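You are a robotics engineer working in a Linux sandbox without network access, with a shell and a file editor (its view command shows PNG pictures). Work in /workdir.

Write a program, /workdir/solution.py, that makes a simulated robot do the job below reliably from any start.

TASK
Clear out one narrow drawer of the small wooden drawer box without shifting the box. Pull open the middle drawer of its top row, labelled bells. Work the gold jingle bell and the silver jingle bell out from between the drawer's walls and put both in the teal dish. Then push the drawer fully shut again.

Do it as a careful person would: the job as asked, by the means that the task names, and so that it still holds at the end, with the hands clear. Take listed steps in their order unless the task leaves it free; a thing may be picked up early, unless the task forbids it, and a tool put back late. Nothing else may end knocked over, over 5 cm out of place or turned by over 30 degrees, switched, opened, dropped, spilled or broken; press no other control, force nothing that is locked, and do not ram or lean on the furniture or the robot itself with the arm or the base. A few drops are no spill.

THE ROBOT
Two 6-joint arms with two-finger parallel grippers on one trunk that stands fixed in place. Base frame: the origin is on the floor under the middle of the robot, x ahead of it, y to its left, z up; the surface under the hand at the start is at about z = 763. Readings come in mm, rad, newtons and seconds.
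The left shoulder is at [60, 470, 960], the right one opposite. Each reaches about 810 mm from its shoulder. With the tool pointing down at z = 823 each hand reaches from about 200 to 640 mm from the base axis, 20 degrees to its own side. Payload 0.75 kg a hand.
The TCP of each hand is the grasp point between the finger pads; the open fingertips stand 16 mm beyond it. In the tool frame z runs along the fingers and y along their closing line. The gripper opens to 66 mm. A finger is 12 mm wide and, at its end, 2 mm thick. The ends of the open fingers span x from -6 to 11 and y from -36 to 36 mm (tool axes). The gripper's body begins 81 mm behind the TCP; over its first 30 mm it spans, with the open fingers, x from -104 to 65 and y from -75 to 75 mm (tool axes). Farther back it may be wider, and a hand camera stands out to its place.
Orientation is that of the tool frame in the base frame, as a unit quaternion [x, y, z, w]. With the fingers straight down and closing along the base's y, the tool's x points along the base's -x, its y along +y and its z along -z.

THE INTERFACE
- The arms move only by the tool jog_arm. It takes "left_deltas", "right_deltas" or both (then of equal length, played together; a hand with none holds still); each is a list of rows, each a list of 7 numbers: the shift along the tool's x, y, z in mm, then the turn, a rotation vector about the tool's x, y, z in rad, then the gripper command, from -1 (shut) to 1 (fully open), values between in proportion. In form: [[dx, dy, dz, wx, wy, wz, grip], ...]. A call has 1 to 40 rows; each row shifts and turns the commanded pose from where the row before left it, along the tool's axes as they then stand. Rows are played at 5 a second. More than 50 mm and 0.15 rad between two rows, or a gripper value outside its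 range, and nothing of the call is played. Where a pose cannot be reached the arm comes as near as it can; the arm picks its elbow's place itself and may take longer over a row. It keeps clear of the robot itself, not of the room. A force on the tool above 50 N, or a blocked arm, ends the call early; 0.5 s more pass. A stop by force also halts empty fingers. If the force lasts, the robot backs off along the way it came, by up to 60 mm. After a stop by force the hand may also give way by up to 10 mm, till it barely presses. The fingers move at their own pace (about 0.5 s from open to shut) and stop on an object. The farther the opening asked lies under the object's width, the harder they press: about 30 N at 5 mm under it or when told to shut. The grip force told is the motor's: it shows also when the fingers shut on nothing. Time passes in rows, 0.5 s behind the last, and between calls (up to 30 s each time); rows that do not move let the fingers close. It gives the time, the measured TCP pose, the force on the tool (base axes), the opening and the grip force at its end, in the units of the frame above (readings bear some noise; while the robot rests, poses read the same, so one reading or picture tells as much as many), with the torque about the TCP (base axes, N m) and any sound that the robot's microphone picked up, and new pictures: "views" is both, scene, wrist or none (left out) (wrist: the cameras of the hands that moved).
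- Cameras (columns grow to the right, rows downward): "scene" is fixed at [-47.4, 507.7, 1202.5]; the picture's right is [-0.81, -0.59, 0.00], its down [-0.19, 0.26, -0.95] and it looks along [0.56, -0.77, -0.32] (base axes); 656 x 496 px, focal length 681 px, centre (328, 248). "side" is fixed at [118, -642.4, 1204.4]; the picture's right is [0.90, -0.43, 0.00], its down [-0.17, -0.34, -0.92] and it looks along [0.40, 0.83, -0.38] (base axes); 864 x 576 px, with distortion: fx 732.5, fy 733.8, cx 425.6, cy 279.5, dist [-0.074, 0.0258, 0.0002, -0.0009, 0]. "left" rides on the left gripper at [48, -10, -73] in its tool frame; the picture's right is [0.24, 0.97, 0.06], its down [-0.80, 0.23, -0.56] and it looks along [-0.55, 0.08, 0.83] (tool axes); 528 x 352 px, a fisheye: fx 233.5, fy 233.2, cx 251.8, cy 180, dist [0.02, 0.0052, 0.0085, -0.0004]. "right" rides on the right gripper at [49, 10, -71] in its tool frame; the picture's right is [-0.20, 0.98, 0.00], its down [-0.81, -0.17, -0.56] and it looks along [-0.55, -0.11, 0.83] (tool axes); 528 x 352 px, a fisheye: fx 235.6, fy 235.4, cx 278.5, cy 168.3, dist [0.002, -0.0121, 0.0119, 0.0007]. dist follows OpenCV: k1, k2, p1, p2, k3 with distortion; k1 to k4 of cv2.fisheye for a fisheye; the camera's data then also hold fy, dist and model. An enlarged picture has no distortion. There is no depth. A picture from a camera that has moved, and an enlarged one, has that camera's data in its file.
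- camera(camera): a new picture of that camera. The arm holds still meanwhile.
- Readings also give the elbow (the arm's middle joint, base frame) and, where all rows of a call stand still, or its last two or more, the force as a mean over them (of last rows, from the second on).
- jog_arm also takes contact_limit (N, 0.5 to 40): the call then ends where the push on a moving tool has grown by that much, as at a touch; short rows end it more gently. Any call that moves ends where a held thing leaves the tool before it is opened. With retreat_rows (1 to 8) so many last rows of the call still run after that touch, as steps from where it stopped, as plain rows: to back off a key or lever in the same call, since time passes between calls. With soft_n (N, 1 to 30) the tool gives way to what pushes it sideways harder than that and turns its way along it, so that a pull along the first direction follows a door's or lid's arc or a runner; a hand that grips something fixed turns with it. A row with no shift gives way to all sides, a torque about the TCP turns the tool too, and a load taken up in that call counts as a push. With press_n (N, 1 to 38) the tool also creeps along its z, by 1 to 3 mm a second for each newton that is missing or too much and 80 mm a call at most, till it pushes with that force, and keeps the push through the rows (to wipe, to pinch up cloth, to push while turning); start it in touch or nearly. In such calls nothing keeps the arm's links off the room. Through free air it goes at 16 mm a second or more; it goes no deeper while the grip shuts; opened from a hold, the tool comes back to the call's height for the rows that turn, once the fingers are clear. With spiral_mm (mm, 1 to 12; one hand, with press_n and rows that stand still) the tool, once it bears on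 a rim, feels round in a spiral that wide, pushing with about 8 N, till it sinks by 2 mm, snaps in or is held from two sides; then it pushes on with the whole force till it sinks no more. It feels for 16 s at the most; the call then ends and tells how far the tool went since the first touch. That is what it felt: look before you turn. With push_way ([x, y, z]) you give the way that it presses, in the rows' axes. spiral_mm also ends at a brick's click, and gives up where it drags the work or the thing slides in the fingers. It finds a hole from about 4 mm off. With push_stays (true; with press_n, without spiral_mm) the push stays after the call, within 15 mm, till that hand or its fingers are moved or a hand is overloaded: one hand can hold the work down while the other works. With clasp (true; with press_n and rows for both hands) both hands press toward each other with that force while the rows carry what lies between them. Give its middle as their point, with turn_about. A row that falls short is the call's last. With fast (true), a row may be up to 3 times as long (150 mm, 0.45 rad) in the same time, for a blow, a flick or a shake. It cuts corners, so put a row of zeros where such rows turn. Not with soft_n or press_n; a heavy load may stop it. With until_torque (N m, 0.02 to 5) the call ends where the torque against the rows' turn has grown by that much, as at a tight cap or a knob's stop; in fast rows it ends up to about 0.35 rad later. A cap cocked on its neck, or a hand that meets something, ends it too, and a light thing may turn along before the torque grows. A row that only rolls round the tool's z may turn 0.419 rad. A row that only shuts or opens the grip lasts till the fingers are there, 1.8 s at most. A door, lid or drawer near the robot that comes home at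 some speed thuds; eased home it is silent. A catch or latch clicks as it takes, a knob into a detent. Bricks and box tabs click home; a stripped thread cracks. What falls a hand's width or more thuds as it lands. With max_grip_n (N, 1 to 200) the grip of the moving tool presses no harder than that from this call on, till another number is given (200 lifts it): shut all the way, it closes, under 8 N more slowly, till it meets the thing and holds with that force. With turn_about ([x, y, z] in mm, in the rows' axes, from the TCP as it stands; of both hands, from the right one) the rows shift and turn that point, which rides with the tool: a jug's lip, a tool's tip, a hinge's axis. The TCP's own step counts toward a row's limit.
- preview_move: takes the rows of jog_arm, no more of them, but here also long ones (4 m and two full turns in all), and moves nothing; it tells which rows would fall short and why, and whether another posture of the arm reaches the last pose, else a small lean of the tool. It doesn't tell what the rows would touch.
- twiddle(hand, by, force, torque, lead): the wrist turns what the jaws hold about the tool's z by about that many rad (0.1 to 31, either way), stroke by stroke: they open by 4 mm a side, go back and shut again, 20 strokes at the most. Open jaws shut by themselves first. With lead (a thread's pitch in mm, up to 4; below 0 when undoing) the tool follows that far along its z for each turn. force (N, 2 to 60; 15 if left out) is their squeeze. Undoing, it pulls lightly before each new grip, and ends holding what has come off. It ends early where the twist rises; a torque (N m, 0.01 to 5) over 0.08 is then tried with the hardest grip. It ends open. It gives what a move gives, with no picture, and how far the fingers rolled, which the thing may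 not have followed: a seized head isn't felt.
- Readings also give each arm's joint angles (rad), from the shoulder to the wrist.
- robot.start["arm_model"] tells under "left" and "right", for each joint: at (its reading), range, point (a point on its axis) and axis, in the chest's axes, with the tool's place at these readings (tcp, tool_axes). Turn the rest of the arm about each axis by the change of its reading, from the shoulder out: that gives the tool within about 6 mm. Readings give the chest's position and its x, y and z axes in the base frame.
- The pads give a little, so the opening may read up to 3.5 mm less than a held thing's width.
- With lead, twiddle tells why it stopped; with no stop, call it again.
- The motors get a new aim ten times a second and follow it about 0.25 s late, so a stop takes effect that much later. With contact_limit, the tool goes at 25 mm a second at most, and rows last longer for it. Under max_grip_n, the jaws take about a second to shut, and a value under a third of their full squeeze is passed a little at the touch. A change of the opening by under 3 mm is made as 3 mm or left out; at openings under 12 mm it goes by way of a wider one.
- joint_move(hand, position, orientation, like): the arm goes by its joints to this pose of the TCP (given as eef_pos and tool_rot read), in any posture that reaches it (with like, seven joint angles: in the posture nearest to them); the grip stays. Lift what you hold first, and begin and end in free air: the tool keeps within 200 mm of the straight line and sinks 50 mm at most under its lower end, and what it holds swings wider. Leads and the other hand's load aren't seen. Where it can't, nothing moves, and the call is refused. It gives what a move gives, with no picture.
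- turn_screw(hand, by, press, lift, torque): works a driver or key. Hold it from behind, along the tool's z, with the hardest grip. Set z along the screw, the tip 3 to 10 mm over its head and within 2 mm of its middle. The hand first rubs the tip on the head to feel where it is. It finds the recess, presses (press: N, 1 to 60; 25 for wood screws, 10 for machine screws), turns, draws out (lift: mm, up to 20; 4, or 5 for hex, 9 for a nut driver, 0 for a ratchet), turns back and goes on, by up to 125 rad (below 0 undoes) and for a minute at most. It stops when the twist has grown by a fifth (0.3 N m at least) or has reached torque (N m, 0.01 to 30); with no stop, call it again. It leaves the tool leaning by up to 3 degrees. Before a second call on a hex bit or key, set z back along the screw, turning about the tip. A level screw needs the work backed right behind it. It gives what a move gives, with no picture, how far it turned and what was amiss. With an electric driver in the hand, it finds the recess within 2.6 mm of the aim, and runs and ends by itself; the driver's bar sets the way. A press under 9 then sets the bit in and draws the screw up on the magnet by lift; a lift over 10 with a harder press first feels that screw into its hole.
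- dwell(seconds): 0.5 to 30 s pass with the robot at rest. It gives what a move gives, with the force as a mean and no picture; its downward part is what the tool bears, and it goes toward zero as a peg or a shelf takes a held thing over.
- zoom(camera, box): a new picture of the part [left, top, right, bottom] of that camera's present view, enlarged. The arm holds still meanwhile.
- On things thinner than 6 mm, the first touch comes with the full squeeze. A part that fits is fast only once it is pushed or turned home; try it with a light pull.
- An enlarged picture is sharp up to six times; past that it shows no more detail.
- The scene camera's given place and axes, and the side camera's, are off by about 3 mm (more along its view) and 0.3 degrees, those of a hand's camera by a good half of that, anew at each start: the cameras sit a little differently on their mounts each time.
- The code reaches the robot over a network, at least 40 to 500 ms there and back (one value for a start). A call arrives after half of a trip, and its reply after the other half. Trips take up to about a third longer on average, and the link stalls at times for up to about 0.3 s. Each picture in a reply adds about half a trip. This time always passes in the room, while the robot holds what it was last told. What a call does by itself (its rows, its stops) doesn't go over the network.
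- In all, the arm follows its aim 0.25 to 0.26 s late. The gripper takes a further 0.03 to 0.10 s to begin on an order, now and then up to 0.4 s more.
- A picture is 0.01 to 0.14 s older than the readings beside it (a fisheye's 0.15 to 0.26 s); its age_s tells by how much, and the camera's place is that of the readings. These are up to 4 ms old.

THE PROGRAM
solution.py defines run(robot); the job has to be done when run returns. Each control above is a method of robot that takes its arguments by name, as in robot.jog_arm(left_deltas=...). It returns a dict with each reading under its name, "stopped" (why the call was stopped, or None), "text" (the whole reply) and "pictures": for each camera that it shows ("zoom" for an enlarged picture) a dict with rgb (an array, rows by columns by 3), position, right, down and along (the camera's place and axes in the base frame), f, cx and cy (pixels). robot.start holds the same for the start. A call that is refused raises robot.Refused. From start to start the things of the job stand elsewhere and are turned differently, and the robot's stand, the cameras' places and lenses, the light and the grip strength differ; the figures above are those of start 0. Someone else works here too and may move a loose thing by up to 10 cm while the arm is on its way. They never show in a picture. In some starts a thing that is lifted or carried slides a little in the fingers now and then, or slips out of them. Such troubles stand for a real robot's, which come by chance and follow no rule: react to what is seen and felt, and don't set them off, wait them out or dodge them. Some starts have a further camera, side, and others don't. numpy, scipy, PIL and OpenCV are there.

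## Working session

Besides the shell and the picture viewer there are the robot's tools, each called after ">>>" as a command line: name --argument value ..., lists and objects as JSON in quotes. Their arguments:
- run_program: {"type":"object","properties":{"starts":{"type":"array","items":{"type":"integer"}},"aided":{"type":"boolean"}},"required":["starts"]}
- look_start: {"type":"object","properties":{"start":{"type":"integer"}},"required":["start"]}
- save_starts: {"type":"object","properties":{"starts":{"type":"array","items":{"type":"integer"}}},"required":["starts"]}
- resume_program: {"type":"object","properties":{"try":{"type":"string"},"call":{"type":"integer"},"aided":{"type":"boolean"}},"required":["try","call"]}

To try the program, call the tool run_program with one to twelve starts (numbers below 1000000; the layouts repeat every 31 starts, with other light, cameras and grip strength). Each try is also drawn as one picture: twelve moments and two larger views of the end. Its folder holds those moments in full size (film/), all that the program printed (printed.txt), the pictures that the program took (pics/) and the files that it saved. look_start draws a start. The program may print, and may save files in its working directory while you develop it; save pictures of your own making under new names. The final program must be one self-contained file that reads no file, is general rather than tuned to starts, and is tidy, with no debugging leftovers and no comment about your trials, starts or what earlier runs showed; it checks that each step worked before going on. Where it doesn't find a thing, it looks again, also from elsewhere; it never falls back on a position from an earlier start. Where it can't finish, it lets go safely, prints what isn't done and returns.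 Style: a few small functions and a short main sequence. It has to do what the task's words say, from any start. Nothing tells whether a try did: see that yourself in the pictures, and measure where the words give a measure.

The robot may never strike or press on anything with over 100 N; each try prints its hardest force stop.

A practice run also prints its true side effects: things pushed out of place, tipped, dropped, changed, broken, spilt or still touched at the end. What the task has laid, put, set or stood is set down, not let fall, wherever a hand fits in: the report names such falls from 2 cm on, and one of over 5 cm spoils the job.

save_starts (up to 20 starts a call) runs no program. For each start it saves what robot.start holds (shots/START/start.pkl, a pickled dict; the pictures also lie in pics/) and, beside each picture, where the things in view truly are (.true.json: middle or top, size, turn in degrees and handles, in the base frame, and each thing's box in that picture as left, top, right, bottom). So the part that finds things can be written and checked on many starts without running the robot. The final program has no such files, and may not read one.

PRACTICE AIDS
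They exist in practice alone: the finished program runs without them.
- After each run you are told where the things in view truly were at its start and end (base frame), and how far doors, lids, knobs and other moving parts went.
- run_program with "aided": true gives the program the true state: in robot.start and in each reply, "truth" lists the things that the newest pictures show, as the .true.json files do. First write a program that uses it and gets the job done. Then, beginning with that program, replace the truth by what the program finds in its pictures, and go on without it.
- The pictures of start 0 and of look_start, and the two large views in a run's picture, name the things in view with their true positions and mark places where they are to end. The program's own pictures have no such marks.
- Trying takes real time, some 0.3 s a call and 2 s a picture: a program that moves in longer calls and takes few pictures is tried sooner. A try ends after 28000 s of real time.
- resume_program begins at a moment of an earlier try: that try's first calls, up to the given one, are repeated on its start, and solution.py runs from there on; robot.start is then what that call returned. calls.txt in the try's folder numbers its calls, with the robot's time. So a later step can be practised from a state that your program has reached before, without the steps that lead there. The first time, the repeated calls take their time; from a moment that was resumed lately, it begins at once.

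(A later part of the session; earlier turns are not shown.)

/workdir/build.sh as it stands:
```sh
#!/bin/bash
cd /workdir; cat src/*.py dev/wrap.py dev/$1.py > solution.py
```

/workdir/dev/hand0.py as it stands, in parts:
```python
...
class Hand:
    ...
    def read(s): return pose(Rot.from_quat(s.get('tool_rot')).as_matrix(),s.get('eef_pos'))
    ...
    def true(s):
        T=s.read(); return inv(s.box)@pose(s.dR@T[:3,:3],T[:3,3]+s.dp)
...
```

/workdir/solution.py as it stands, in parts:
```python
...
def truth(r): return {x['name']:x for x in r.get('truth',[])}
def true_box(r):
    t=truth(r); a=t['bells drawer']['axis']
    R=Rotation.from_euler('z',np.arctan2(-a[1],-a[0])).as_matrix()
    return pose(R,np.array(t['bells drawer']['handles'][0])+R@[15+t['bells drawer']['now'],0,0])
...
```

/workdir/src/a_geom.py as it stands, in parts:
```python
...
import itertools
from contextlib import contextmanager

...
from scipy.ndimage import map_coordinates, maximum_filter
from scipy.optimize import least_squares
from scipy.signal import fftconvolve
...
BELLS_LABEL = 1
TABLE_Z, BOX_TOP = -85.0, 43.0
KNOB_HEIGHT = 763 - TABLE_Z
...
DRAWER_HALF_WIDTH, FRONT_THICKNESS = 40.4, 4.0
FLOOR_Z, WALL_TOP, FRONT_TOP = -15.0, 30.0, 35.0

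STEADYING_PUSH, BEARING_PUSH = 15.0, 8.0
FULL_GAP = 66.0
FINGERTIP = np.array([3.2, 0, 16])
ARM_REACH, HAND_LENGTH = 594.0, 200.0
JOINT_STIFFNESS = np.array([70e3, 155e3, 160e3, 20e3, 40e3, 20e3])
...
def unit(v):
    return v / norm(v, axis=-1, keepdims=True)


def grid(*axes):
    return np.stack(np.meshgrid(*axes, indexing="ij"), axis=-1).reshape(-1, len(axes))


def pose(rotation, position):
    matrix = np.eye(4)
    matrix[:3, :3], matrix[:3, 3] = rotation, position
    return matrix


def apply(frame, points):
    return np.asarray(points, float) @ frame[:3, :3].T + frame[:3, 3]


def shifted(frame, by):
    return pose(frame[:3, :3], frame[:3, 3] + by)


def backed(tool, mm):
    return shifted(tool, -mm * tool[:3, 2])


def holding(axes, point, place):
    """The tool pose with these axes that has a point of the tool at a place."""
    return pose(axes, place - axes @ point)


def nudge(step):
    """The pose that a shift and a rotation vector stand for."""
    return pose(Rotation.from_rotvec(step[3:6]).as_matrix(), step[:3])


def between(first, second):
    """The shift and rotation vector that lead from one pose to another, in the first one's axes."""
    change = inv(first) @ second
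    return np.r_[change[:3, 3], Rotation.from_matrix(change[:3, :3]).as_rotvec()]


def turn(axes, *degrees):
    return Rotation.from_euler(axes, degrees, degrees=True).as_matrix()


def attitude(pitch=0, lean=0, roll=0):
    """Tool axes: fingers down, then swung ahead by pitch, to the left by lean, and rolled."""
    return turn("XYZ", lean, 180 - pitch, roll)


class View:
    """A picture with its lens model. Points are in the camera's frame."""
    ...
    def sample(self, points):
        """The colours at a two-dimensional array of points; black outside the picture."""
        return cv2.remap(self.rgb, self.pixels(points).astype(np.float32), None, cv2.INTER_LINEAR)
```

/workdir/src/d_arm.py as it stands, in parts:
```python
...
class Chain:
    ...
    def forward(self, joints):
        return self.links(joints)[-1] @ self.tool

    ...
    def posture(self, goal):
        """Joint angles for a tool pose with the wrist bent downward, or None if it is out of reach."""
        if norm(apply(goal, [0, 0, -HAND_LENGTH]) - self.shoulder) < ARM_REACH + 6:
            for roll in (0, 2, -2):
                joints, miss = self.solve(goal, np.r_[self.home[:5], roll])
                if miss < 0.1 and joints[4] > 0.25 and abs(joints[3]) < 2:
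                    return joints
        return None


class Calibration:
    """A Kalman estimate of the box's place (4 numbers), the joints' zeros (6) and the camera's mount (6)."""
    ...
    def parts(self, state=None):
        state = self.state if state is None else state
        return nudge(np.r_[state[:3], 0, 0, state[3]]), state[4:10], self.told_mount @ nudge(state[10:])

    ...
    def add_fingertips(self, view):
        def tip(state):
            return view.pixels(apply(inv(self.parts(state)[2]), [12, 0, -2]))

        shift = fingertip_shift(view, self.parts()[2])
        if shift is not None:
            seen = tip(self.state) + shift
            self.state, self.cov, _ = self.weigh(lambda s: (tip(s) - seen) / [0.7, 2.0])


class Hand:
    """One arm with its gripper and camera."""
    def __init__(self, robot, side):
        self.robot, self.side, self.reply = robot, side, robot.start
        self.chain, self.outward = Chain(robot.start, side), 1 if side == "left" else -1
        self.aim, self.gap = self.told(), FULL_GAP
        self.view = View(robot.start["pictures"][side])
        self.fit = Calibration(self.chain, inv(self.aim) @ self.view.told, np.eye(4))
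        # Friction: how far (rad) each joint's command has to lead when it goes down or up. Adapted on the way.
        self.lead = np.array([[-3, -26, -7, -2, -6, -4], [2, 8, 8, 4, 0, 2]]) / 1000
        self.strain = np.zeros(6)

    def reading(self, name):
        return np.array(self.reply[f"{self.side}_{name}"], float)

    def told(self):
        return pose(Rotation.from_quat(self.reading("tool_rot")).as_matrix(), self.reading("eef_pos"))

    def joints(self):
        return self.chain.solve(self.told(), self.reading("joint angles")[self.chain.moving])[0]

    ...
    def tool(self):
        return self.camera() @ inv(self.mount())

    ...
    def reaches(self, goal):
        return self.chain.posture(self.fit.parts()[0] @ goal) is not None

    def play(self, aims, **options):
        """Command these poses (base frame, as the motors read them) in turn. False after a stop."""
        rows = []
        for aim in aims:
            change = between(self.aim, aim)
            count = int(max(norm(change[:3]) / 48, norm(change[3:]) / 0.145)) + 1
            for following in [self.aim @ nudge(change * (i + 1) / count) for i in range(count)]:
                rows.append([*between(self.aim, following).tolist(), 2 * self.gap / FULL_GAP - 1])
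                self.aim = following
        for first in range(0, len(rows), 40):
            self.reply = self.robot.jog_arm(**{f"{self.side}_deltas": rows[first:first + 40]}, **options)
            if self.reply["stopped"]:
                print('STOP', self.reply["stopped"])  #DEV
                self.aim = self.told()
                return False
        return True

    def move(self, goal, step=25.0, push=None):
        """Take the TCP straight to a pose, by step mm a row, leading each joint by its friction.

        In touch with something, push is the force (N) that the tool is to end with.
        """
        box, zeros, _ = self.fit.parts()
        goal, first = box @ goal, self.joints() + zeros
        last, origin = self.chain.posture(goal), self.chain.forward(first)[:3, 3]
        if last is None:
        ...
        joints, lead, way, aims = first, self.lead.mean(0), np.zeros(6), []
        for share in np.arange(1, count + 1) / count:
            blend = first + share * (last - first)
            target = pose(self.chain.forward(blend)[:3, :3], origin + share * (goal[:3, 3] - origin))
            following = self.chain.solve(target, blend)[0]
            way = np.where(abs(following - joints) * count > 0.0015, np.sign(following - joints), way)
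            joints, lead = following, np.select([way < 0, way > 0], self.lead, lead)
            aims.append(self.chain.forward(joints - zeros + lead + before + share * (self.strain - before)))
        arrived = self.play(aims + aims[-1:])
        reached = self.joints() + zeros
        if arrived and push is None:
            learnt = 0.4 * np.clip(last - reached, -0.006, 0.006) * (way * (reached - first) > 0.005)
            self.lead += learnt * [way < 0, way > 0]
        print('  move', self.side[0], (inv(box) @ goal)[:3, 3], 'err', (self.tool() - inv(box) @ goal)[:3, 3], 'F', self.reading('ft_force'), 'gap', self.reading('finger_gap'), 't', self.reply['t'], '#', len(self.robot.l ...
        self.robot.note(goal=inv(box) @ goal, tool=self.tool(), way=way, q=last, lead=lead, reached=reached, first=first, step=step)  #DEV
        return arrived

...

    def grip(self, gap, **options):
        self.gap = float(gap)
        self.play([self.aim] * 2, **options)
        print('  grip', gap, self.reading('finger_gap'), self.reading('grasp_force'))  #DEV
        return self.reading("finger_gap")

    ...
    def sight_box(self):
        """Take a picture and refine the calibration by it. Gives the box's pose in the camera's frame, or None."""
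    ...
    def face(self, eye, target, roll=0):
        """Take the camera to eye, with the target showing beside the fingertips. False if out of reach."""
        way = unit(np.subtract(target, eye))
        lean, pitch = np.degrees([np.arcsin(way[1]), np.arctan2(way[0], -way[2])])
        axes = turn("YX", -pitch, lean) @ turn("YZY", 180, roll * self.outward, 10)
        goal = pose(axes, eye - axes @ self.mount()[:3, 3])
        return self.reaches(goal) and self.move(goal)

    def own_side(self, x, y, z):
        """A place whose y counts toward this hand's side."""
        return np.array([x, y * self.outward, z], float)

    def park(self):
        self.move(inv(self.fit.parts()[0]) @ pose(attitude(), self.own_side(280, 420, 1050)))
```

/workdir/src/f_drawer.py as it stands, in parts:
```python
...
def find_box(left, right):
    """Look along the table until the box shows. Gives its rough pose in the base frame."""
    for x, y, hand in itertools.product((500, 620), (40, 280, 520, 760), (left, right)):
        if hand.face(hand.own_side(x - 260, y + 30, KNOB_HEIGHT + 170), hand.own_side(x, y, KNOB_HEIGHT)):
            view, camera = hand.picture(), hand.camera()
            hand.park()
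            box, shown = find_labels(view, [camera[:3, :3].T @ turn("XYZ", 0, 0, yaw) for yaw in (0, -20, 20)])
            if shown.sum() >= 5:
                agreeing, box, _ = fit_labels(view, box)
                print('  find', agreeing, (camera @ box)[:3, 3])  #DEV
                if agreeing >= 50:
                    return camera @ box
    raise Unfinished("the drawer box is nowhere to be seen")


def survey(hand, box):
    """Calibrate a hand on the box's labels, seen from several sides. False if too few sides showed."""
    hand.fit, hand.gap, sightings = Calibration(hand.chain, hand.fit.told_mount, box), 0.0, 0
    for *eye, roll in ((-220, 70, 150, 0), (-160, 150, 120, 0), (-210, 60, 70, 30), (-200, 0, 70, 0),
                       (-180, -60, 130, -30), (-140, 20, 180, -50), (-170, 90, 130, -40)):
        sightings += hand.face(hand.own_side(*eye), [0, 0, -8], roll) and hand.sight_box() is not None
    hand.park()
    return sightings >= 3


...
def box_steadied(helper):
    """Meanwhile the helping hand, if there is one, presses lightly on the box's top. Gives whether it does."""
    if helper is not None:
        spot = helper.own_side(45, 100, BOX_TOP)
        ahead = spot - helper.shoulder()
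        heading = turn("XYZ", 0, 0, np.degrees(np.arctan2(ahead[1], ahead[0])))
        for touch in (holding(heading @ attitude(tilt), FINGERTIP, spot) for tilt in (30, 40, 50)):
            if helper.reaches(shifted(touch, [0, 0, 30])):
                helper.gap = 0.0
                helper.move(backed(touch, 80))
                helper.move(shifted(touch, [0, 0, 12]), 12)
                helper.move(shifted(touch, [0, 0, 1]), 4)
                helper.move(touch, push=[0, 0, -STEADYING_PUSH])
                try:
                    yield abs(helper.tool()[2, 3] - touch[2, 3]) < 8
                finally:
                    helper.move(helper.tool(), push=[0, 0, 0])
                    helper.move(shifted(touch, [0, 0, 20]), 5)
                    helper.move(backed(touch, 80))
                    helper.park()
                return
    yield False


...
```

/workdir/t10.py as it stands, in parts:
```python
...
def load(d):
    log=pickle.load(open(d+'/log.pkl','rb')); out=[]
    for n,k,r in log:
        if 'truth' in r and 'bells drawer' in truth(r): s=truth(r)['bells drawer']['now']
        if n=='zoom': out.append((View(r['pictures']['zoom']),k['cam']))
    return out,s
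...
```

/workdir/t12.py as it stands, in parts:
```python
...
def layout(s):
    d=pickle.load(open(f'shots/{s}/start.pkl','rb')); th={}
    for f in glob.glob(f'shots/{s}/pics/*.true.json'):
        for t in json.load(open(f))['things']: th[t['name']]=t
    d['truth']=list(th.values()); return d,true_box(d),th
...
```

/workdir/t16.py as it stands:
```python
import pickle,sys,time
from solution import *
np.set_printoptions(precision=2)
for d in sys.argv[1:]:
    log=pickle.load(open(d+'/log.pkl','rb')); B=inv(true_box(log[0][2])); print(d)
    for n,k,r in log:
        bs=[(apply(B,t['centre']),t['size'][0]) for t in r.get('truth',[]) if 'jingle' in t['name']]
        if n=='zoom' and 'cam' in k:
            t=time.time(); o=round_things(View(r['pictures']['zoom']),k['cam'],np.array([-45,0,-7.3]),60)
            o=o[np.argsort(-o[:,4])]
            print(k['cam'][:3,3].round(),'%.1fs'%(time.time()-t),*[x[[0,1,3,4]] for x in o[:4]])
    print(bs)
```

View /workdir/v/a.png

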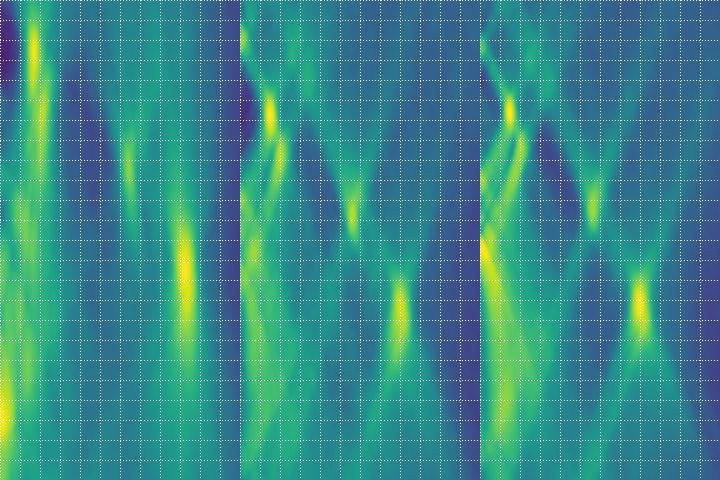

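```bash
cd /workdir && cat > src/c_things.py <<'EOF'
# ---------------------------------------------------------------- seeing the bells and the dish

def top_view(view, camera, middle, span, grain):
    """The picture laid on the level plane through middle: the plane's points and their colours."""
    steps = np.arange(-span, span, grain)
    points = middle + grid(steps, steps, [0]).reshape(len(steps), len(steps), 3)
    return points, view.sample(apply(inv(camera), points))


def edge_field(colours):
    """Edges as complex numbers, at twice the gradient's angle and of size near 1 where they are clear."""
    logs = np.log(cv2.GaussianBlur(colours, (0, 0), 1.2) + 20)
    layers = logs.mean(2), logs[..., 0] - logs[..., 2]
    edges = sum((np.gradient(layer, axis=0) + 1j * np.gradient(layer, axis=1)) ** 2 for layer in layers)
    return edges / (abs(edges) + 6 * np.median(abs(edges[colours.any(2)])) + 1e-9)


def ring_fit(edges, radius, grain, blur):
    """For each point, the share of the circle round it that edges run along."""
    steps = grain * np.arange(-int(1.3 * radius / grain) - 4, int(1.3 * radius / grain) + 5)
    offsets = steps[:, None] + 1j * steps
    ring = np.exp(-((abs(offsets) - radius) / blur) ** 2 - 2j * np.angle(offsets))
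    return fftconvolve(edges, ring / abs(ring).sum(), "same").real


def bell_sightings(view, camera, middle, span, grain=0.25):
    """What has a bell's waist, shoulder and stub near middle, as rows x, y, z, radius, likeness."""
    radii, fits = np.arange(7, 10.6, 0.25), 0
    for height, share, weight in ((10.4, 0.19, 0.2), (5.3, 0.7, 0.5), (0, 1, 1)):
        points, colours = top_view(view, camera, middle + [0, 0, height], span, grain)
        edges = edge_field(colours)
        fits += weight * np.array([ring_fit(edges, share * radius, grain, 0.45) for radius in radii])
    likeness = fits.max(0)
    peaks = (likeness == maximum_filter(likeness, int(18 / grain))) & (likeness > 0.25)
    return np.c_[points[peaks], radii[fits.argmax(0)[peaks]], likeness[peaks]]


def dish_sighting(view, camera, middle, span):
    """The teal disc of the dish's size near middle, as x, y, z, radius; None if none shows."""
    points, colours = top_view(view, camera, np.r_[middle[:2], TABLE_Z + DISH_HEIGHT], span, 1.0)
    red, green, blue = np.log(cv2.GaussianBlur(colours, (0, 0), 1.0) + 8).transpose(2, 0, 1)
    teal = np.clip((np.minimum(green - red, blue - red + 0.15) - 0.12) / 0.15, 0, 1) * (blue < green + 0.15)
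    soft = cv2.GaussianBlur(teal, (0, 0), 1.5)
    edges = (np.gradient(soft, axis=0) + 1j * np.gradient(soft, axis=1)) ** 2
    radii = np.arange(40.0, 57)
    fits = np.array([ring_fit(edges / (abs(edges) + 0.003), radius, 1.0, 2.0) for radius in radii])
    fits *= cv2.blur(teal, (60, 60)) > 0.3
    size, row, column = np.unravel_index(fits.argmax(), fits.shape)
    print('  dish %.2f' % fits.max(), points[row, column], radii[size], 'colour %.2f %.2f' % ((green - red)[row, column], (blue - red)[row, column]))  #DEV
    return np.r_[points[row, column], radii[size]] if fits.max() > 0.3 else None


EOF
sed -i 's/^FLOOR_Z, WALL_TOP.*/&\nBELL_WAIST = 7.8\nDISH_FLOOR, DISH_HEIGHT = 5.0, 26.0/' src/a_geom.py
./build.sh m3; sed -i 's/round_things/bell_sightings/' t16.py; python3 t16.py runs/007_start{20,5,26}
cat > t18.py <<'EOF'
import pickle,sys,time
from solution import *
for d in sys.argv[1:]:
    log=pickle.load(open(d+'/log.pkl','rb')); B=inv(true_box(log[0][2])); t=truth(log[0][2])['sorting dish']; print(d,apply(B,t['centre']),t['size'])
    for n,k,r in [l for l in log if l[0]=='camera' and 'cam' in l[1]][-4:]:
        print(k['cam'][:3,3].round(),end=''); dish_sighting(View(list(r['pictures'].values())[0]),k['cam'],np.array([-110,-100,0]),220)
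EOF
python3 t18.py runs/007_start{20,5,26} runs/009_start8
```

```text
runs/007_start20
[-190.   12.  170.] 0.6s [-38.25  22.75   9.25   1.14] [-24.   -14.75   9.5    0.79] [-99.    -0.75   7.5    0.58] [-67.75   5.25   7.     0.45]
[-132.   10.  170.] 0.5s [-39.25  22.25   9.25   1.49] [-24.75 -15.25   9.5    1.02] [-104.     -0.25    8.25    0.48] [-63.5  -46.5    7.75   0.43]
[-85.  21. 152.] 0.5s [-40.    22.5    9.25   1.48] [-25.5  -15.     9.25   1.22] [-76.75 -42.     9.     0.38] [-94.75  10.5   10.     0.38]
[-50.  30. 143.] 0.5s [-40.75  21.75   9.25   1.43] [-26.5  -15.75   9.25   1.26] [-77.75  35.25   7.     0.41] [-22.    54.     7.     0.39]
[-51.  -2. 142.] 0.5s [-40.75  22.     9.25   1.43] [-26.25 -15.75   9.25   1.12] [ -8.5  -46.75   7.25   0.45] [-89.75 -51.75   7.     0.41]
[(array([-41.54,  21.91,  -4.  ]), 19.0), (array([-28.09, -15.12,  -4.  ]), 19.0)]
runs/007_start5
[-191.   -9.  171.] 0.4s [-24.75 -27.     8.25   0.76] [-99.75   0.25   7.5    0.49] [-53.75  22.     8.75   0.48] [-68.25   9.5    7.     0.46]
[-130.  -10.  170.] 0.4s [-53.75  22.     8.     1.45] [-25.25 -27.     8.25   1.13] [-104.25    0.75    8.25    0.45] [-90.75  -2.25   7.5    0.38]
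[-84. -19. 151.] 0.4s [-53.75  21.75   8.     1.48] [-25.25 -27.     8.     1.18] [-78.    43.5    7.25   0.37] [-92.75   9.5    7.75   0.36]
[-49. -30. 142.] 0.4s [-53.5   22.     8.     1.43] [-25.25 -26.75   8.     0.98] [-89.   -36.75   7.     0.33] [-64.75 -50.75   7.     0.32]
[(array([-55.64,  21.64,  -5.  ]), 16.0), (array([-27.04, -27.5 ,  -5.  ]), 16.0)]
runs/007_start26
[-189.  -10.  172.] 0.4s [-26.    -4.75   8.     0.83] [-50.5   27.75   7.75   0.77] [-88.5    3.5    8.5    0.68] [-65.5    7.5    8.25   0.46]
[-129.   -9.  172.] 0.4s [-49.5  28.5   8.    1.5] [-25.    -4.25   8.25   1.07] [-99.75  -1.25   7.     0.56] [-88.5    9.     8.     0.43]
[-85. -20. 151.] 0.4s [-49.75  28.25   8.     1.51] [-25.25  -4.5    8.     1.19] [-17.75 -56.25   9.25   0.52] [-103.75    2.      7.      0.41]
[-51. -31. 139.] 0.4s [-50.25  28.25   8.     1.46] [-25.75  -4.5    8.     1.18] [-21.25 -54.5   10.25   0.35] [-82.5  -35.25   9.75   0.34]
[(array([-50.46,  28.26,  -6.  ]), 16.0), (array([-25.79,  -4.54,  -6.  ]), 16.0)]
runs/007_start20 [ -87.1 -128.3  -71. ] [91.0, 88.0, 28.0]
[-132.   10.  170.]  dish 0.00 [-330. -320.  -59.] 40.0 colour 0.00 0.00
[-85.  21. 152.]  dish -0.00 [-330. -320.  -59.] 40.0 colour 0.00 0.00
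[-50.  30. 143.]  dish -0.00 [-330. -320.  -59.] 40.0 colour 0.00 0.00
[-51.  -2. 142.]  dish 0.65 [ -85. -129.  -59.] 45.0 colour 0.39 0.20
runs/007_start5 [-107.2 -184.3  -72. ] [99.0, 97.0, 25.0]
[-191.   -9.  171.]  dish 0.87 [-108. -182.  -59.] 48.0 colour 0.42 0.30
[-130.  -10.  170.]  dish 0.86 [-107. -182.  -59.] 48.0 colour 0.40 0.27
[-84. -19. 151.]  dish -0.00 [-330. -320.  -59.] 40.0 colour -0.12 -0.44
[-49. -30. 142.]  dish 0.86 [-106. -181.  -59.] 48.0 colour 0.29 0.20
runs/007_start26 [-102.8 -166.6  -71. ] [90.0, 88.0, 28.0]
[-189.  -10.  172.]  dish 0.81 [-101. -166.  -59.] 44.0 colour 0.48 0.41
[-129.   -9.  172.]  dish 0.85 [-101. -165.  -59.] 44.0 colour 0.44 0.38
[-85. -20. 151.]  dish 0.00 [-330. -320.  -59.] 40.0 colour -0.36 -0.61
[-51. -31. 139.]  dish 0.86 [-103. -165.  -59.] 44.0 colour 0.36 0.30
runs/009_start8 [-137.  -193.3  -72. ] [93.0, 91.0, 25.0]
[-38.  58. 148.]  dish 0.00 [-330. -320.  -59.] 40.0 colour -0.01 -0.10
[ -3.  34. 149.]  dish 0.00 [-330. -320.  -59.] 40.0 colour -0.05 -0.23
[ -1. -10. 146.]  dish 0.85 [-131. -189.  -59.] 44.0 colour 0.28 0.17
[  4. -10. 151.]  dish 0.85 [-131. -190.  -59.] 44.0 colour 0.28 0.18
```

```bash
cd /workdir && cat > t19.py <<'EOF'
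from t12 import *
np.set_printoptions(precision=2)
rows=[];tiles=[]
for s in range(40):
    d,B,th=layout(s)
    for side in ('left','right'):
        for t in json.load(open(f'shots/{s}/pics/000_{side}.true.json'))['things']:
            if t['name']=='sorting dish':
                l,tp,r,b=[int(v) for v in t['box']]; im=d['pictures'][side]['rgb']; c=im[max(tp,0):b,max(l,0):r]
                if min(c.shape[:2])<15: continue
                L=np.log(cv2.GaussianBlur(c.astype(np.float32),(0,0),1)+8); gr=L[...,1]-L[...,0]; br=L[...,2]-L[...,0]
                m=(gr>np.percentile(gr,65))&(gr<np.percentile(gr,90))
                rows.append([s,np.median(gr[m]),np.median(br[m]),np.percentile(gr,8),np.percentile(br,8)]); tiles.append(cv2.resize(c,(80,80))[...,::-1])
rows=np.array(rows); o=np.argsort(rows[:,1]); print(rows[o][:14]); print(np.percentile(rows,[0,10,50,90,100],axis=0))
tiles=[tiles[i] for i in o]+[tiles[0]*0]*16; n=len(o)//16+1
cv2.imwrite('v/a.png',np.vstack([np.hstack(tiles[i*16:i*16+16]) for i in range(n)]))
EOF
python3 t19.py
```

```text
Traceback (most recent call last):
  File "/workdir/t19.py", line 9, in <module>
    l,tp,r,b=[int(v) for v in t['box']]; im=d['pictures'][side]['rgb']; c=im[max(tp,0):b,max(l,0):r]
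                              ~^^^^^^^
KeyError: 'box'
```

View /workdir/v/a.png

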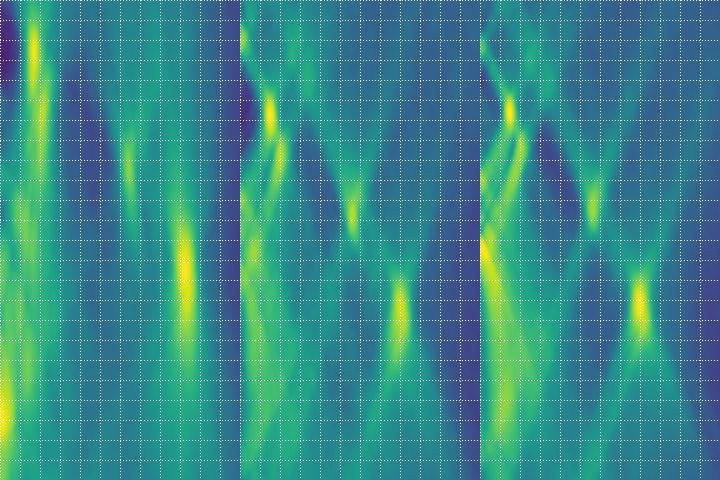

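```bash
cd /workdir && python3 -c "
import json; d=json.load(open('shots/0/pics/000_right.true.json')); print(d.keys()); print(d['things'][0]); print({k:str(v)[:300] for k,v in d.items() if k!='things'})"
```

```text
dict_keys(['time_s', 'things'])
{'name': 'bells drawer', 'centre': [592.0, 27.0, 847.0], 'handles': [[518.0, 25.0, 848.0]], 'moves': 'slides', 'axis': [-1.0, -0.03, 0.0], 'now': 0.0, 'shut_open': [0.0, 95.0], 'box': [369, 192, 397, 222]}
{'time_s': '0.0'}
```

```bash
cd /workdir && sed -i "s/if t\['name'\]=='sorting dish':/if t['name']=='sorting dish' and 'box' in t:/" t19.py && python3 t19.py
```

```text
[[ 8.    0.02  0.01 -0.28 -0.54]
 [14.    0.28  0.14 -0.29 -0.54]
 [21.    0.35  0.3  -0.18 -0.61]
 [15.    0.38  0.31 -0.13 -0.48]
 [23.    0.38  0.37 -0.09 -0.36]
 [13.    0.39  0.38 -0.18 -0.35]
 [24.    0.4   0.26 -0.22 -0.74]
 [14.    0.41  0.31 -0.23 -0.46]
 [31.    0.42  0.44 -0.1  -0.29]
 [26.    0.43  0.27 -0.17 -0.42]
 [34.    0.43  0.16 -0.19 -0.54]
 [ 5.    0.43  0.43 -0.11 -0.52]
 [29.    0.44  0.45 -0.2  -0.42]
 [28.    0.45  0.41 -0.15 -0.46]]
[[ 0.    0.02  0.01 -0.3  -0.74]
 [ 3.7   0.42  0.31 -0.22 -0.54]
 [19.5   0.5   0.43 -0.13 -0.41]
 [35.3   0.58  0.54 -0.06 -0.27]
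 [39.    0.77  0.81  0.2  -0.04]]
```

View /workdir/v/a.png

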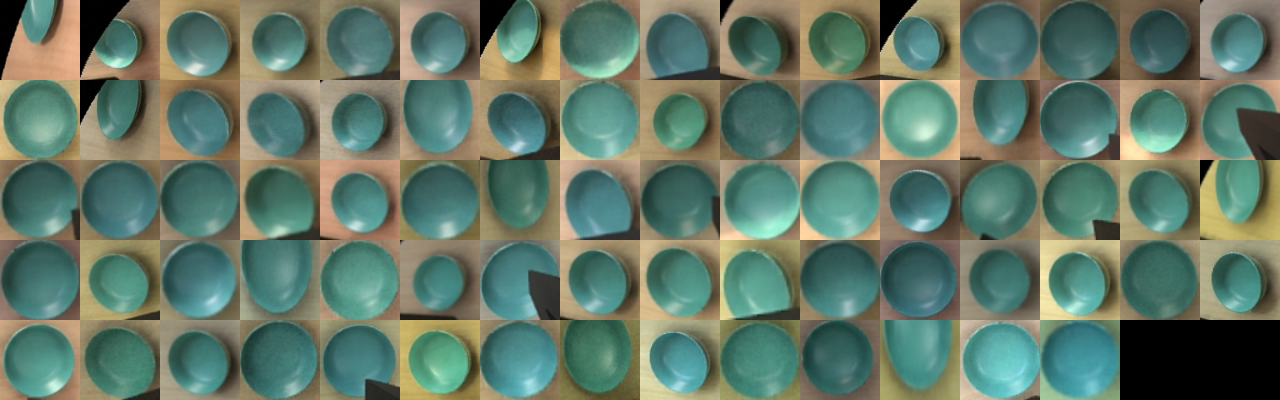

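```bash
cd /workdir && cat > dev/m4.py <<'EOF'
def main(robot):
    h=Hand(robot,'right')
    A=pose(attitude(),[300,-350,1000]); Bp=shifted(A,[60,60,-60])
    def probe(tag):
        lead=h.lead.copy(); h.move(A); h.lead=lead.copy(); h.move(Bp); h.lead=lead; print('##',tag,between(Bp,h.told())*[1,1,1,1000,1000,1000])
    probe('plain'); probe('plain')
    h.play([shifted(h.aim,[-5*i,-5*i,5*i]) for i in range(1,12)],contact_limit=0.5); print(h.reply['text'])
    probe('after contact stop in air')
    h.move(pose(attitude(),[330,-350,800])); h.play([shifted(h.aim,[0,0,-5*i]) for i in range(1,18)],contact_limit=12); print(h.reply['text'][:300])
    probe('after contact stop on table')
    T=h.told(); h.reply=robot.joint_move(hand='right',position=T[:3,3].tolist(),orientation=Rotation.from_matrix(T[:3,:3]).as_quat().tolist(),like=h.reading('joint angles').tolist()); print(h.reply['text'][:400]); h.aim=T
    probe('after joint_move')
    for D in (590,596,600,603,605):
        G=pose(attitude(20),h.chain.shoulder+unit(np.array([1,0,.2]))*D+attitude(20)@[0,0,200])
        print('##',D,robot.preview_move(right_deltas=[[*between(h.aim,G).tolist(),1]])['text'][:200])
    G=pose(attitude(20),h.chain.shoulder+unit(np.array([1,0,.2]))*640+attitude(20)@[0,0,200])
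    h.play([G]); print(h.reply['text'][:500]); probe('after unreachable')
EOF
./build.sh m4
```

```text
(no output)
```

>>> run_program --starts '[0]' --aided true

```text
start 0: the program ran to its end; ended at 36 s after 22 calls; force stops 0; side effects: none; picture: runs/010_start0/film.png
truly, at the start (base frame, mm): bells drawer middle [592.0, 27.0, 847.0], slid to 0.0 (shut 0.0, open 95.0); sorting dish middle [423.0, -119.0, 775.0], turned -132.0 degrees; small drawer box middle [601.0, 27.0, 827.0], turned -88.0 degrees; twine spool middle [571.0, -50.0, 850.0], turned -88.0 degrees; twine drawer middle [595.0, -66.0, 847.0], slid to 0.0 (shut 0.0, open 95.0); buttons drawer middle [589.0, 120.0, 847.0], slid to 0.0 (shut 0.0, open 95.0); spare drawer middle [595.0, -66.0, 786.0], slid to 0.0 (shut 0.0, open 95.0); enamel dot backing film middle [506.0, 242.0, 763.0], turned -85.0 degrees; gems drawer middle [592.0, 27.0, 786.0], slid to 0.0 (shut 0.0, open 95.0); foam drawer middle [589.0, 120.0, 786.0], slid to 0.0 (shut 0.0, open 95.0); blue pulpboard tag middle [512.0, 345.0, 764.0], turned -54.0 degrees
truly, at the end (base frame, mm): bells drawer middle [592.0, 27.0, 847.0], slid to 0.0 (shut 0.0, open 95.0); sorting dish middle [423.0, -119.0, 775.0], turned -132.0 degrees; small drawer box middle [601.0, 27.0, 827.0], turned -88.0 degrees; buttons drawer middle [589.0, 120.0, 847.0], slid to 0.0 (shut 0.0, open 95.0); twine spool middle [571.0, -50.0, 850.0], turned -88.0 degrees; enamel dot backing film middle [506.0, 242.0, 763.0], turned -85.0 degrees; twine drawer middle [595.0, -66.0, 847.0], slid to 0.0 (shut 0.0, open 95.0); foam drawer middle [589.0, 120.0, 786.0], slid to 0.0 (shut 0.0, open 95.0); spare drawer middle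 [595.0, -66.0, 786.0], slid to 0.0 (shut 0.0, open 95.0); cocoa card middle [625.0, -425.0, 771.0], turned -86.0 degrees; blue pulpboard tag middle [512.0, 345.0, 764.0], turned -54.0 degrees; gems drawer middle [592.0, 27.0, 786.0], slid to 0.0 (shut 0.0, open 95.0); ink pad lid middle [707.0, -266.0, 776.0], turned -72.0 degrees; pull tab middle [651.0, -500.0, 771.0], slid to -0.0 (shut 0.0, open 12.0)
truly, parts that move: bells drawer slides from 0 (shut) to 95 (open) mm: 0 at the start, 0 to 0 on the way, 0 at the end; twine drawer slides from 0 (shut) to 95 (open) mm: 0 at the start, 0 to 0 on the way, 0 at the end; buttons drawer slides from 0 (shut) to 95 (open) mm: 0 at the start, 0 to 0 on the way, 0 at the end; spare drawer slides from 0 (shut) to 95 (open) mm: 0 at the start, 0 to 0 on the way, 0 at the end; gems drawer slides from 0 (shut) to 95 (open) mm: 0 at the start, 0 to 0 on the way, 0 at the end; foam drawer slides from 0 (shut) to 95 (open) mm: 0 at the start, 0 to 0 on the way, 0 at the end; pull tab slides from 0 (shut) to 12 (open) mm: -0 at the start, -0 to -0 on the way, -0 at the end
```

```bash
cd /workdir && grep -v '^  move' runs/010_start0/out.txt | grep -vE '^(left|chest)' | cut -c1-260
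```

```text
## plain [  0.2   0.3  -1.5 -10.   -6.    2. ]
## plain [ -0.5  -0.1  -2.  -10.   -6.    2. ]
STOP stopped in row 2 (right hand): the force on the tool changed by as much as was asked; the commanded pose now lies on the row's line, as far along as the tool got
t: 9.3
right_eef_pos: [359.0, -290.6, 940.4]
right_tool_rot: [0.001, 1.0, 0.003, 0.0]
right_ft_force: [-4.1, -2.7, -2.1]
right_moment: [-0.09, 0.05, 0.0]
right_finger_gap: 65.9
right_grasp_force: 0.1
right_joint angles: [0.536, 0.042, 0.0, 1.932, 0.007, 1.166, 0.534]
right_elbow: [122.0, -432.9, 1256.9]
right joints allow a turn about the tool's z of: [2.443, -3.491]
stopped in row 2 (right hand): the force on the tool changed by as much as was asked; the commanded pose now lies on the row's line, as far along as the tool got
## after contact stop in air [ -2.1   0.7  -1.6  -8.  -12.   -4. ]
STOP stopped in row 7 (right hand): the force on the tool changed by as much as was asked; the commanded pose now lies on the row's line, as far along as the tool got
t: 17.2

## after contact stop on table [ 0.3 -0.9 -0.4 -2.   4.  10. ]
t: 22.4
right_eef_pos: [359.5, -290.4, 939.9]
right_tool_rot: [0.005, 1.0, 0.001, -0.002]
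right_ft_force: 
## after joint_move [ 1.9 -1.4  5.3  8.   8.   2. ]
## 590 every row is in reach
## 596 every row is in reach
## 600 every row is in reach
## 603 every row is in reach
## 605 every row is in reach
t: 28.8
right_eef_pos: [709.2, -449.1, 893.1]
right_tool_rot: [-0.002, 0.99, -0.001, 0.144]
right_ft_force: [-15.1, 0.0, 0.7]
right_moment: [-0.05, -0.12, -0.02]
right_finger_gap: 65.9
right_grasp_force: 0.1

## after unreachable [ 42.8  17.9 -14.4  10.   48.    4. ]
```

```bash
cd /workdir && python3 -c "
import pickle,glob,collections,re
log=pickle.load(open('runs/010_start0/log.pkl','rb'))
r=log[-3][2]; print(r['text'][300:]); print([k for k in r if not k.startswith(('left','right'))], r['stopped'])
c=collections.Counter()
for f in glob.glob('runs/00[6-9]*/log.pkl'):
    for n,k,r in pickle.load(open(f,'rb'))[1:]:
        for l in r['text'].split('\n'):
            if not l.startswith(('left','right','t:','chest')): c[re.sub(r'[-\d.]+','N',l)[:170]]+=1
for k,v in c.most_common(12): print(v,k)
"
```

```text
right_eef_pos: [709.2, -449.1, 893.1]
right_tool_rot: [-0.002, 0.99, -0.001, 0.144]
right_ft_force: [-15.1, 0.0, 0.7]
right_moment: [-0.05, -0.12, -0.02]
right_finger_gap: 65.9
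right_grasp_force: 0.1
right_joint angles: [0.037, 1.129, 0.0, 0.276, -0.012, 1.449, 0.03]
right_elbow: [355.9, -459.2, 1035.0]
right hand out of reach, approached as far as the arm can: row 9 (row 9: the arm is stretched; short by 5.0 mm and 0.0 rad)
right joints allow a turn about the tool's z of: [2.967, -2.967]
chest position: [0.1, -0.0, 960.1]
chest axes: [[1.0, 0.0, 0.0], [0.0, 1.0, 0.0], [0.0, 0.0, 1.0]]
['stopped', 'text', 't', 'chest position', 'chest axes', 'truth', 'pictures'] None
295 taken
18 N times; it has an f, cx and cy of its own
3 heard: thud
```

```bash
cd /workdir
python3 - <<'EOF'
s=open('src/d_arm.py').read()
a=s.index('    def play(self'); b=s.index('    def move(')
s=s[:a]+'''    def play(self, aims):
        """Command these poses (base frame, as the motors read them) in turn. False if that was cut short."""
        path = [self.aim]
        for aim in aims:
            change = between(path[-1], aim)
            path += stages(path[-1], aim, int(max(norm(change[:3]) / 48, norm(change[3:]) / 0.145)) + 1)
        for first in range(0, len(path) - 1, 40):
            legs = list(zip(path[first:], path[first + 1:first + 41]))
            rows = [[*between(*leg).tolist(), 2 * self.gap / FULL_GAP - 1] for leg in legs]
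            self.reply, self.aim = self.robot.jog_arm(**{f"{self.side}_deltas": rows}), legs[-1][1]
            if self.reply["stopped"]:
                print('STOP', self.reply["stopped"])  #DEV
                told, passed = self.told(), [aim for leg in legs for aim in stages(*leg, 25)]
                self.aim = min(passed, key=lambda aim: norm(between(aim, told) * [1, 1, 1, 30, 30, 30]))
                return False
            if "out of reach" in self.reply["text"]:
                print('STOP', self.reply["text"])  #DEV
                self.aim = self.chain.forward(self.joints() + self.lead.mean(0))
                return False
        return True

'''+s[b:]
s=s.replace('''    def grip(self, gap, **options):
        self.gap = float(gap)
        self.play([self.aim] * 2, **options)''','''    def grip(self, gap):
        self.gap = float(gap)
        self.play([self.aim] * 2)''')
s=s.replace('''        self.strain = np.zeros(6)
''','''        self.strain, self.parked, self.other = np.zeros(6), False, None
''')
s=s.replace('''        arrived = self.play(aims + aims[-1:])
''','''        arrived, self.parked = self.play(aims + aims[-1:]), False
''')
s=s.replace('''roll * self.outward, 10)''','''roll, 10)''')
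a=s.index('    def park(')
s=s[:a]+'''    def heading(self, place):
        """The direction from the shoulder to a place, in degrees."""
        x, y, _ = place - self.shoulder()
        return np.degrees(np.arctan2(y, x))

    def park(self):
        rest = inv(self.fit.parts()[0]) @ pose(attitude(), self.own_side(280, 420, 1050))
        self.parked = self.parked or self.move(rest, 40)

    def take_turn(self):
        self.other.park()
        return self


'''
s=s.replace('''        return self.reaches(goal) and self.move(goal)''','''        return self.reaches(goal) and self.take_turn().move(goal, 35)''')
s=s.replace('< ARM_REACH + 6','< ARM_LENGTH - 2')
open('src/d_arm.py','w').write(s)
s=open('src/a_geom.py').read()
s=s.replace('ARM_REACH, HAND_LENGTH = 594.0, 200.0','ARM_LENGTH, HAND_LENGTH = 605.8, 200.0')
s=s.replace('''def turn(axes, *degrees):
    return Rotation.from_euler(axes, degrees, degrees=True).as_matrix()''','''def stages(first, second, count):
    change = between(first, second)
    return [first @ nudge(change * (i + 1) / count) for i in range(count)]


def turn(axes, *degrees):
    return Rotation.from_euler(axes, np.transpose(degrees), degrees=True).as_matrix()''')
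s=s.replace('''def attitude(pitch=0, lean=0, roll=0):
    """Tool axes: fingers down, then swung ahead by pitch, to the left by lean, and rolled."""
    return turn("XYZ", lean, 180 - pitch, roll)''','''def attitude(pitch=0, lean=0, roll=0, heading=0):
    """Tool axes: fingers down, then swung toward the heading by pitch, to its left by lean, and rolled."""
    return turn("XYZ", 0, 0, heading) @ turn("XYZ", lean, 180 - pitch, roll)''')
s=s.replace('TABLE_Z, BOX_TOP = -85.0, 43.0','TABLE_Z, BOX_TOP, TRAVEL_Z = -85.0, 43.0, 64.0')
s=s.replace('import least_squares','import differential_evolution, least_squares')
s=s.replace('from contextlib import contextmanager','from collections import namedtuple\nfrom contextlib import contextmanager')
open('src/a_geom.py','w').write(s)
s=open('src/f_drawer.py').read()
s=s.replace('''        spot = helper.own_side(45, 100, BOX_TOP)
        ahead = spot - helper.shoulder()
        heading = turn("XYZ", 0, 0, np.degrees(np.arctan2(ahead[1], ahead[0])))
        for touch in (holding(heading @ attitude(tilt), FINGERTIP, spot) for tilt in (30, 40, 50)):
''','''        spot = helper.own_side(45, 100, BOX_TOP + 4)
        for tilt in (30, 40, 50):
            touch = holding(attitude(tilt, heading=helper.heading(spot)), FINGERTIP, spot)
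''')
s=s.replace('''(-170, 90, 130, -40)):
        sightings += hand.face(hand.own_side(*eye), [0, 0, -8], roll) and hand.sight_box() is not None''','''(-170, 90, 130, -40), (-130, 50, 170, -100)):
        if hand.face(hand.own_side(*eye), [0, 0, -8], roll * hand.outward):
            sightings += hand.sight_box() is not None''')
s=s.replace('''            hand.park()
            box, shown''','''            box, shown''').replace('''is not None
    hand.park()
''','''is not None
''')
s=s.replace('helper.move(backed(touch, 80))\n                helper.move(shifted(touch, [0, 0, 12]), 12)','helper.take_turn().move(backed(touch, 80))\n                helper.move(shifted(touch, [0, 0, 12]), 12)')
open('src/f_drawer.py','w').write(s)
s=open('src/c_things.py').read()
s=s.replace('''    teal = np.clip((np.minimum(green - red, blue - red + 0.15) - 0.12) / 0.15, 0, 1) * (blue < green + 0.15)''','''    teal = np.clip((np.minimum(green - red, blue - red + 0.2) - 0.08) / 0.15, 0, 1)''')
open('src/c_things.py','w').write(s)
EOF
sed -i 's/STEADYING_PUSH, BEARING_PUSH = 15.0/STEADYING_PUSH, BEARING_PUSH = 8.0/' src/a_geom.py
cat > src/e_plan.py <<'EOF'
# ---------------------------------------------------------------- finding room for the hand

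Plan = namedtuple("Plan", "merit hand tool hover point spot")


def hand_outline(gap):
    """Points on the fingers' edges, tips first, and with a margin round the gripper's body and cameras."""
    fingers = [[x, side * (gap / 2 + y), FINGERTIP[2] - back] for back in range(0, 72, 3) for side in (1, -1)
               for x in (-1.5 - 0.38 * back, 8.2 + 0.2 * back) for y in (0, min(0.6 + 0.44 * back, 27))]
    body = grid([-35, 0, 35], np.r_[-85:85:9j], [-65, -110])
    cameras = grid([30, 68], [-30, 0, 30], [-53, -90]), grid([-110, -70, 35], [-40, 0, 40], [-95, -135, -175])
    return np.vstack([fingers, body, *cameras])


def clearance(points, slide, dish, bells):
    """How far points lie outside the box, its knobs, the drawer's walls, the dish's wall and the bells."""
    x, y, z = np.moveaxis(points, -1, 0)
    side, front = DRAWER_HALF_WIDTH, -slide
    blocks = [(-0.5, 136, -143, 143, BOX_TOP), (-21, 0, side, 102, 10), (front - 21, front, -10, 10, 10),
              (front, 0, side, side + 14, WALL_TOP), (front - 10, front + FRONT_THICKNESS, -side, side + 4, FRONT_TOP)]
    spaces = [np.max([near - x, x - far, inner - abs(y), abs(y) - outer, z - top - 1], axis=0)
              for near, far, inner, outer, top in blocks]
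    beyond, above = np.hypot(x - dish[0], y - dish[1]) - dish[3], z - dish[2]
    spaces.append(np.max([above - 3, beyond - 3, 0.8 * (0.7 * above - beyond - 2)], axis=0))
    return np.min(spaces + [norm(points - bell[:3], axis=-1) - bell[3] for bell in bells], axis=0)


def arm_discomfort(wrists, axes):
    """A penalty for wrist places (from the shoulder) and tool axes that are near or past the arm's limits."""
    stretch, elbow_axis = norm(wrists, axis=1), unit(np.cross([0, 0, 1], wrists))
    droop = np.arccos(np.minimum(stretch / ARM_LENGTH, 1))[:, None]
    forearm = np.cos(droop) * unit(wrists) + np.sin(droop) * np.cross(elbow_axis, unit(wrists))
    wrist_axis = np.cross(forearm, axes[..., 2])
    excess = [0.05 * (stretch - ARM_LENGTH + 20), stretch - ARM_LENGTH + 7,
              100 * (0.35 - np.sum(wrist_axis * elbow_axis, axis=1)),
              100 * (-0.4 - np.sum(forearm * axes[..., 2], axis=1)),
              300 * (-0.94 - np.sum(unit(wrist_axis) * axes[..., 1], axis=1))]
    return np.maximum(excess, 0).sum(0)


def plan_reach(hand, spot, ground, gap, room, held=None):
    """The best way to have the fingers round spot: to take a bell there, or to set down one held as planned."""
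    outline, heading, shoulder = hand_outline(gap), hand.heading(spot), hand.shoulder()

    def poses(choices):
        pitch, lean, roll, across, depth = choices
        axes = attitude(pitch, lean, roll, heading)
        point = FINGERTIP + np.c_[across, np.zeros_like(depth), -depth]
        place = spot - np.einsum("nij,nj->ni", axes, point)
        way_out = axes[..., 2] / axes[:, 2, 2:] if ground == FLOOR_Z else np.array([0, 0, 1])
        return axes, point, place, place + way_out * (TRAVEL_Z - spot[2])

    def cost(choices):
        axes, _, place, hover = poses(choices)
        points = outline @ axes.transpose(0, 2, 1) + place[:, None]
        across, depth = choices[3:]
        upright = [0, 0, -1] if held is None else held.tool[2, :3]
        return (np.logaddexp(0, (4 - room(points).min(1)) / 1.5) * 1.5
                + np.maximum(ground + 0.5 - points[..., 2].min(1), 0) * 2
                + norm(axes[:, 2] - upright, axis=1) * 2
                + (0.15 * across**2 + 0.25 * (6.5 - depth) ** 2) * (held is None)
                + sum(arm_discomfort(at - HAND_LENGTH * axes[..., 2] - shoulder, axes) for at in (place, hover)))

    across, _, depth = (0, 0, 0) if held is None else (held.point - FINGERTIP) * [1, 1, -1]
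    hold = [(-3.5, 3.5), (3, 6.5)] if held is None else [(across, across + 0.01), (depth - 1, depth - 0.99)]
    best = min((differential_evolution(cost, [(-35, 50), (-40, 40), (roll, roll + 90), *hold], popsize=10, maxiter=30,
                                       seed=0, polish=False, vectorized=True, updating="deferred")
                for roll in (-180, -90, 0, 90)), key=lambda result: result.fun)
    axes, point, place, hover = (part[0] for part in poses(best.x[:, None]))
    print('  plan', hand.side, spot, 'merit %.1f' % -best.fun, best.x, 'room %.1f' % room(outline @ axes.T + place).min())  #DEV
    return Plan(-best.fun, hand, pose(axes, place), pose(axes, hover), point, spot)


EOF
./build.sh m3
cat > t20.py <<'EOF'
from t12 import *
from functools import partial
class Rb: pass
for s in map(int,sys.argv[1:]):
    d,B,th=layout(s); r=Rb(); r.start=d; print('layout',s)
    dish=np.r_[apply(inv(B),th['sorting dish']['centre'])[:2],-59,46]
    for side in ('left','right'):
        h=Hand(r,side); h.fit=Calibration(h.chain,h.fit.told_mount,B)
        for b,o in (([36-95,28,-7.2,8],[61-95,-5,-7.2,8]),([62-95,-27,-7.2,9.5],[34-95,22,-7.2,9.5])):
            t=time.time(); p=plan_reach(h,np.array(b[:3]),FLOOR_Z,2*b[3]+6,partial(clearance,slide=95,dish=dish,bells=[np.array(o)]))
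            q=plan_reach(h,np.r_[dish[:2],-72],-80,2*b[3]+6,partial(clearance,slide=95,dish=dish,bells=[]),p)
            print('     %.1fs'%(time.time()-t),[h.reaches(x) for x in (p.tool,p.hover,q.tool,q.hover)])
EOF
python3 t20.py 26 20 29
```

```text
layout 26
  plan left [-59.   28.   -7.2] merit -11.1 [  19.    -6.4 -160.1   -0.     5.8] room -6.3
  plan left [-102.8 -166.6  -72. ] merit -28.0 [50.   3.1 -4.2 -0.   4.8] room -2.3
     0.4s [True, True, False, False]
  plan left [-33.  -27.   -7.2] merit -5.3 [ 31.5 -19.2  50.    2.    4.3] room 3.1
  plan left [-102.8 -166.6  -72. ] merit -24.0 [ 50.   10.2 -13.7   2.    3.3] room -1.0
     0.4s [True, True, False, False]
  plan right [-59.   28.   -7.2] merit -6.8 [ 21.1  21.1 126.8   0.1   5. ] room -0.5
  plan right [-102.8 -166.6  -72. ] merit -0.3 [ 14.4  18.2 127.2   0.1   4. ] room 8.1
     0.4s [True, True, True, True]
  plan right [-33.  -27.   -7.2] merit -11.0 [ 18.9  11.2 147.2  -0.5   6. ] room -6.2
  plan right [-102.8 -166.6  -72. ] merit -0.1 [   8.8  -19.5 -113.4   -0.5    5. ] room 8.3
     0.5s [True, True, True, True]
layout 20
  plan left [-59.   28.   -7.2] merit -1.8 [-13.8   1.5  31.2   0.    5.2] room 4.2
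  plan left [ -87.1 -128.3  -72. ] merit -0.8 [10.9 13.5 90.   0.   4.2] room 7.1
     0.4s [True, True, True, True]
  plan left [-33.  -27.   -7.2] merit -2.6 [  17.3    1.5 -149.6   -0.2    4.1] room 5.4
  plan left [ -87.1 -128.3  -72. ] merit -0.8 [  15.5    9.3 -105.9   -0.2    3.1] room 7.9
     0.5s [True, True, True, True]
  plan right [-59.   28.   -7.2] merit -3.6 [ 15.7  16.2 136.5  -0.8   5.9] room 2.1
  plan right [ -87.1 -128.3  -72. ] merit -0.1 [ 20.2   8.1 159.5  -0.8   4.9] room 8.5
     0.4s [True, True, True, True]
  plan right [-33.  -27.   -7.2] merit -6.2 [  8.8 -10.5 -33.9   1.6   4.3] room 1.0
  plan right [ -87.1 -128.3  -72. ] merit -0.0 [ 12.7  -5.1 -62.2   1.6   3.3] room 9.6
     0.3s [True, True, True, True]
layout 29
  plan left [-59.   28.   -7.2] merit -6.3 [ 2.5 -1.  58.9  1.1  5.9] room -1.3
  plan left [-117.6 -190.5  -72. ] merit -1.2 [33.1 -0.1  0.2  1.1  4.9] room 7.9
     0.3s [True, True, True, True]
  plan left [-33.  -27.   -7.2] merit -2.4 [  15.6   -5.3 -128.3   -0.7    4.5] room 4.6
  plan left [-117.6 -190.5  -72. ] merit -1.8 [  27.7   -8.4 -162.3   -0.7    3.5] room 5.0
     0.3s [True, True, True, True]
  plan right [-59.   28.   -7.2] merit -12.0 [48.5  7.  -9.8  0.7  6. ] room -5.9
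  plan right [-117.6 -190.5  -72. ] merit -0.7 [ 19.1 -26.9  57.3   0.7   5. ] room 7.9
     0.3s [True, True, True, True]
  plan right [-33.  -27.   -7.2] merit -12.0 [44.3  0.8 -1.6  0.4  5.3] room -6.1
  plan right [-117.6 -190.5  -72. ] merit -0.6 [ -3.7  30.7 -96.2   0.4   4.3] room 7.8
     0.3s [True, True, True, True]
```

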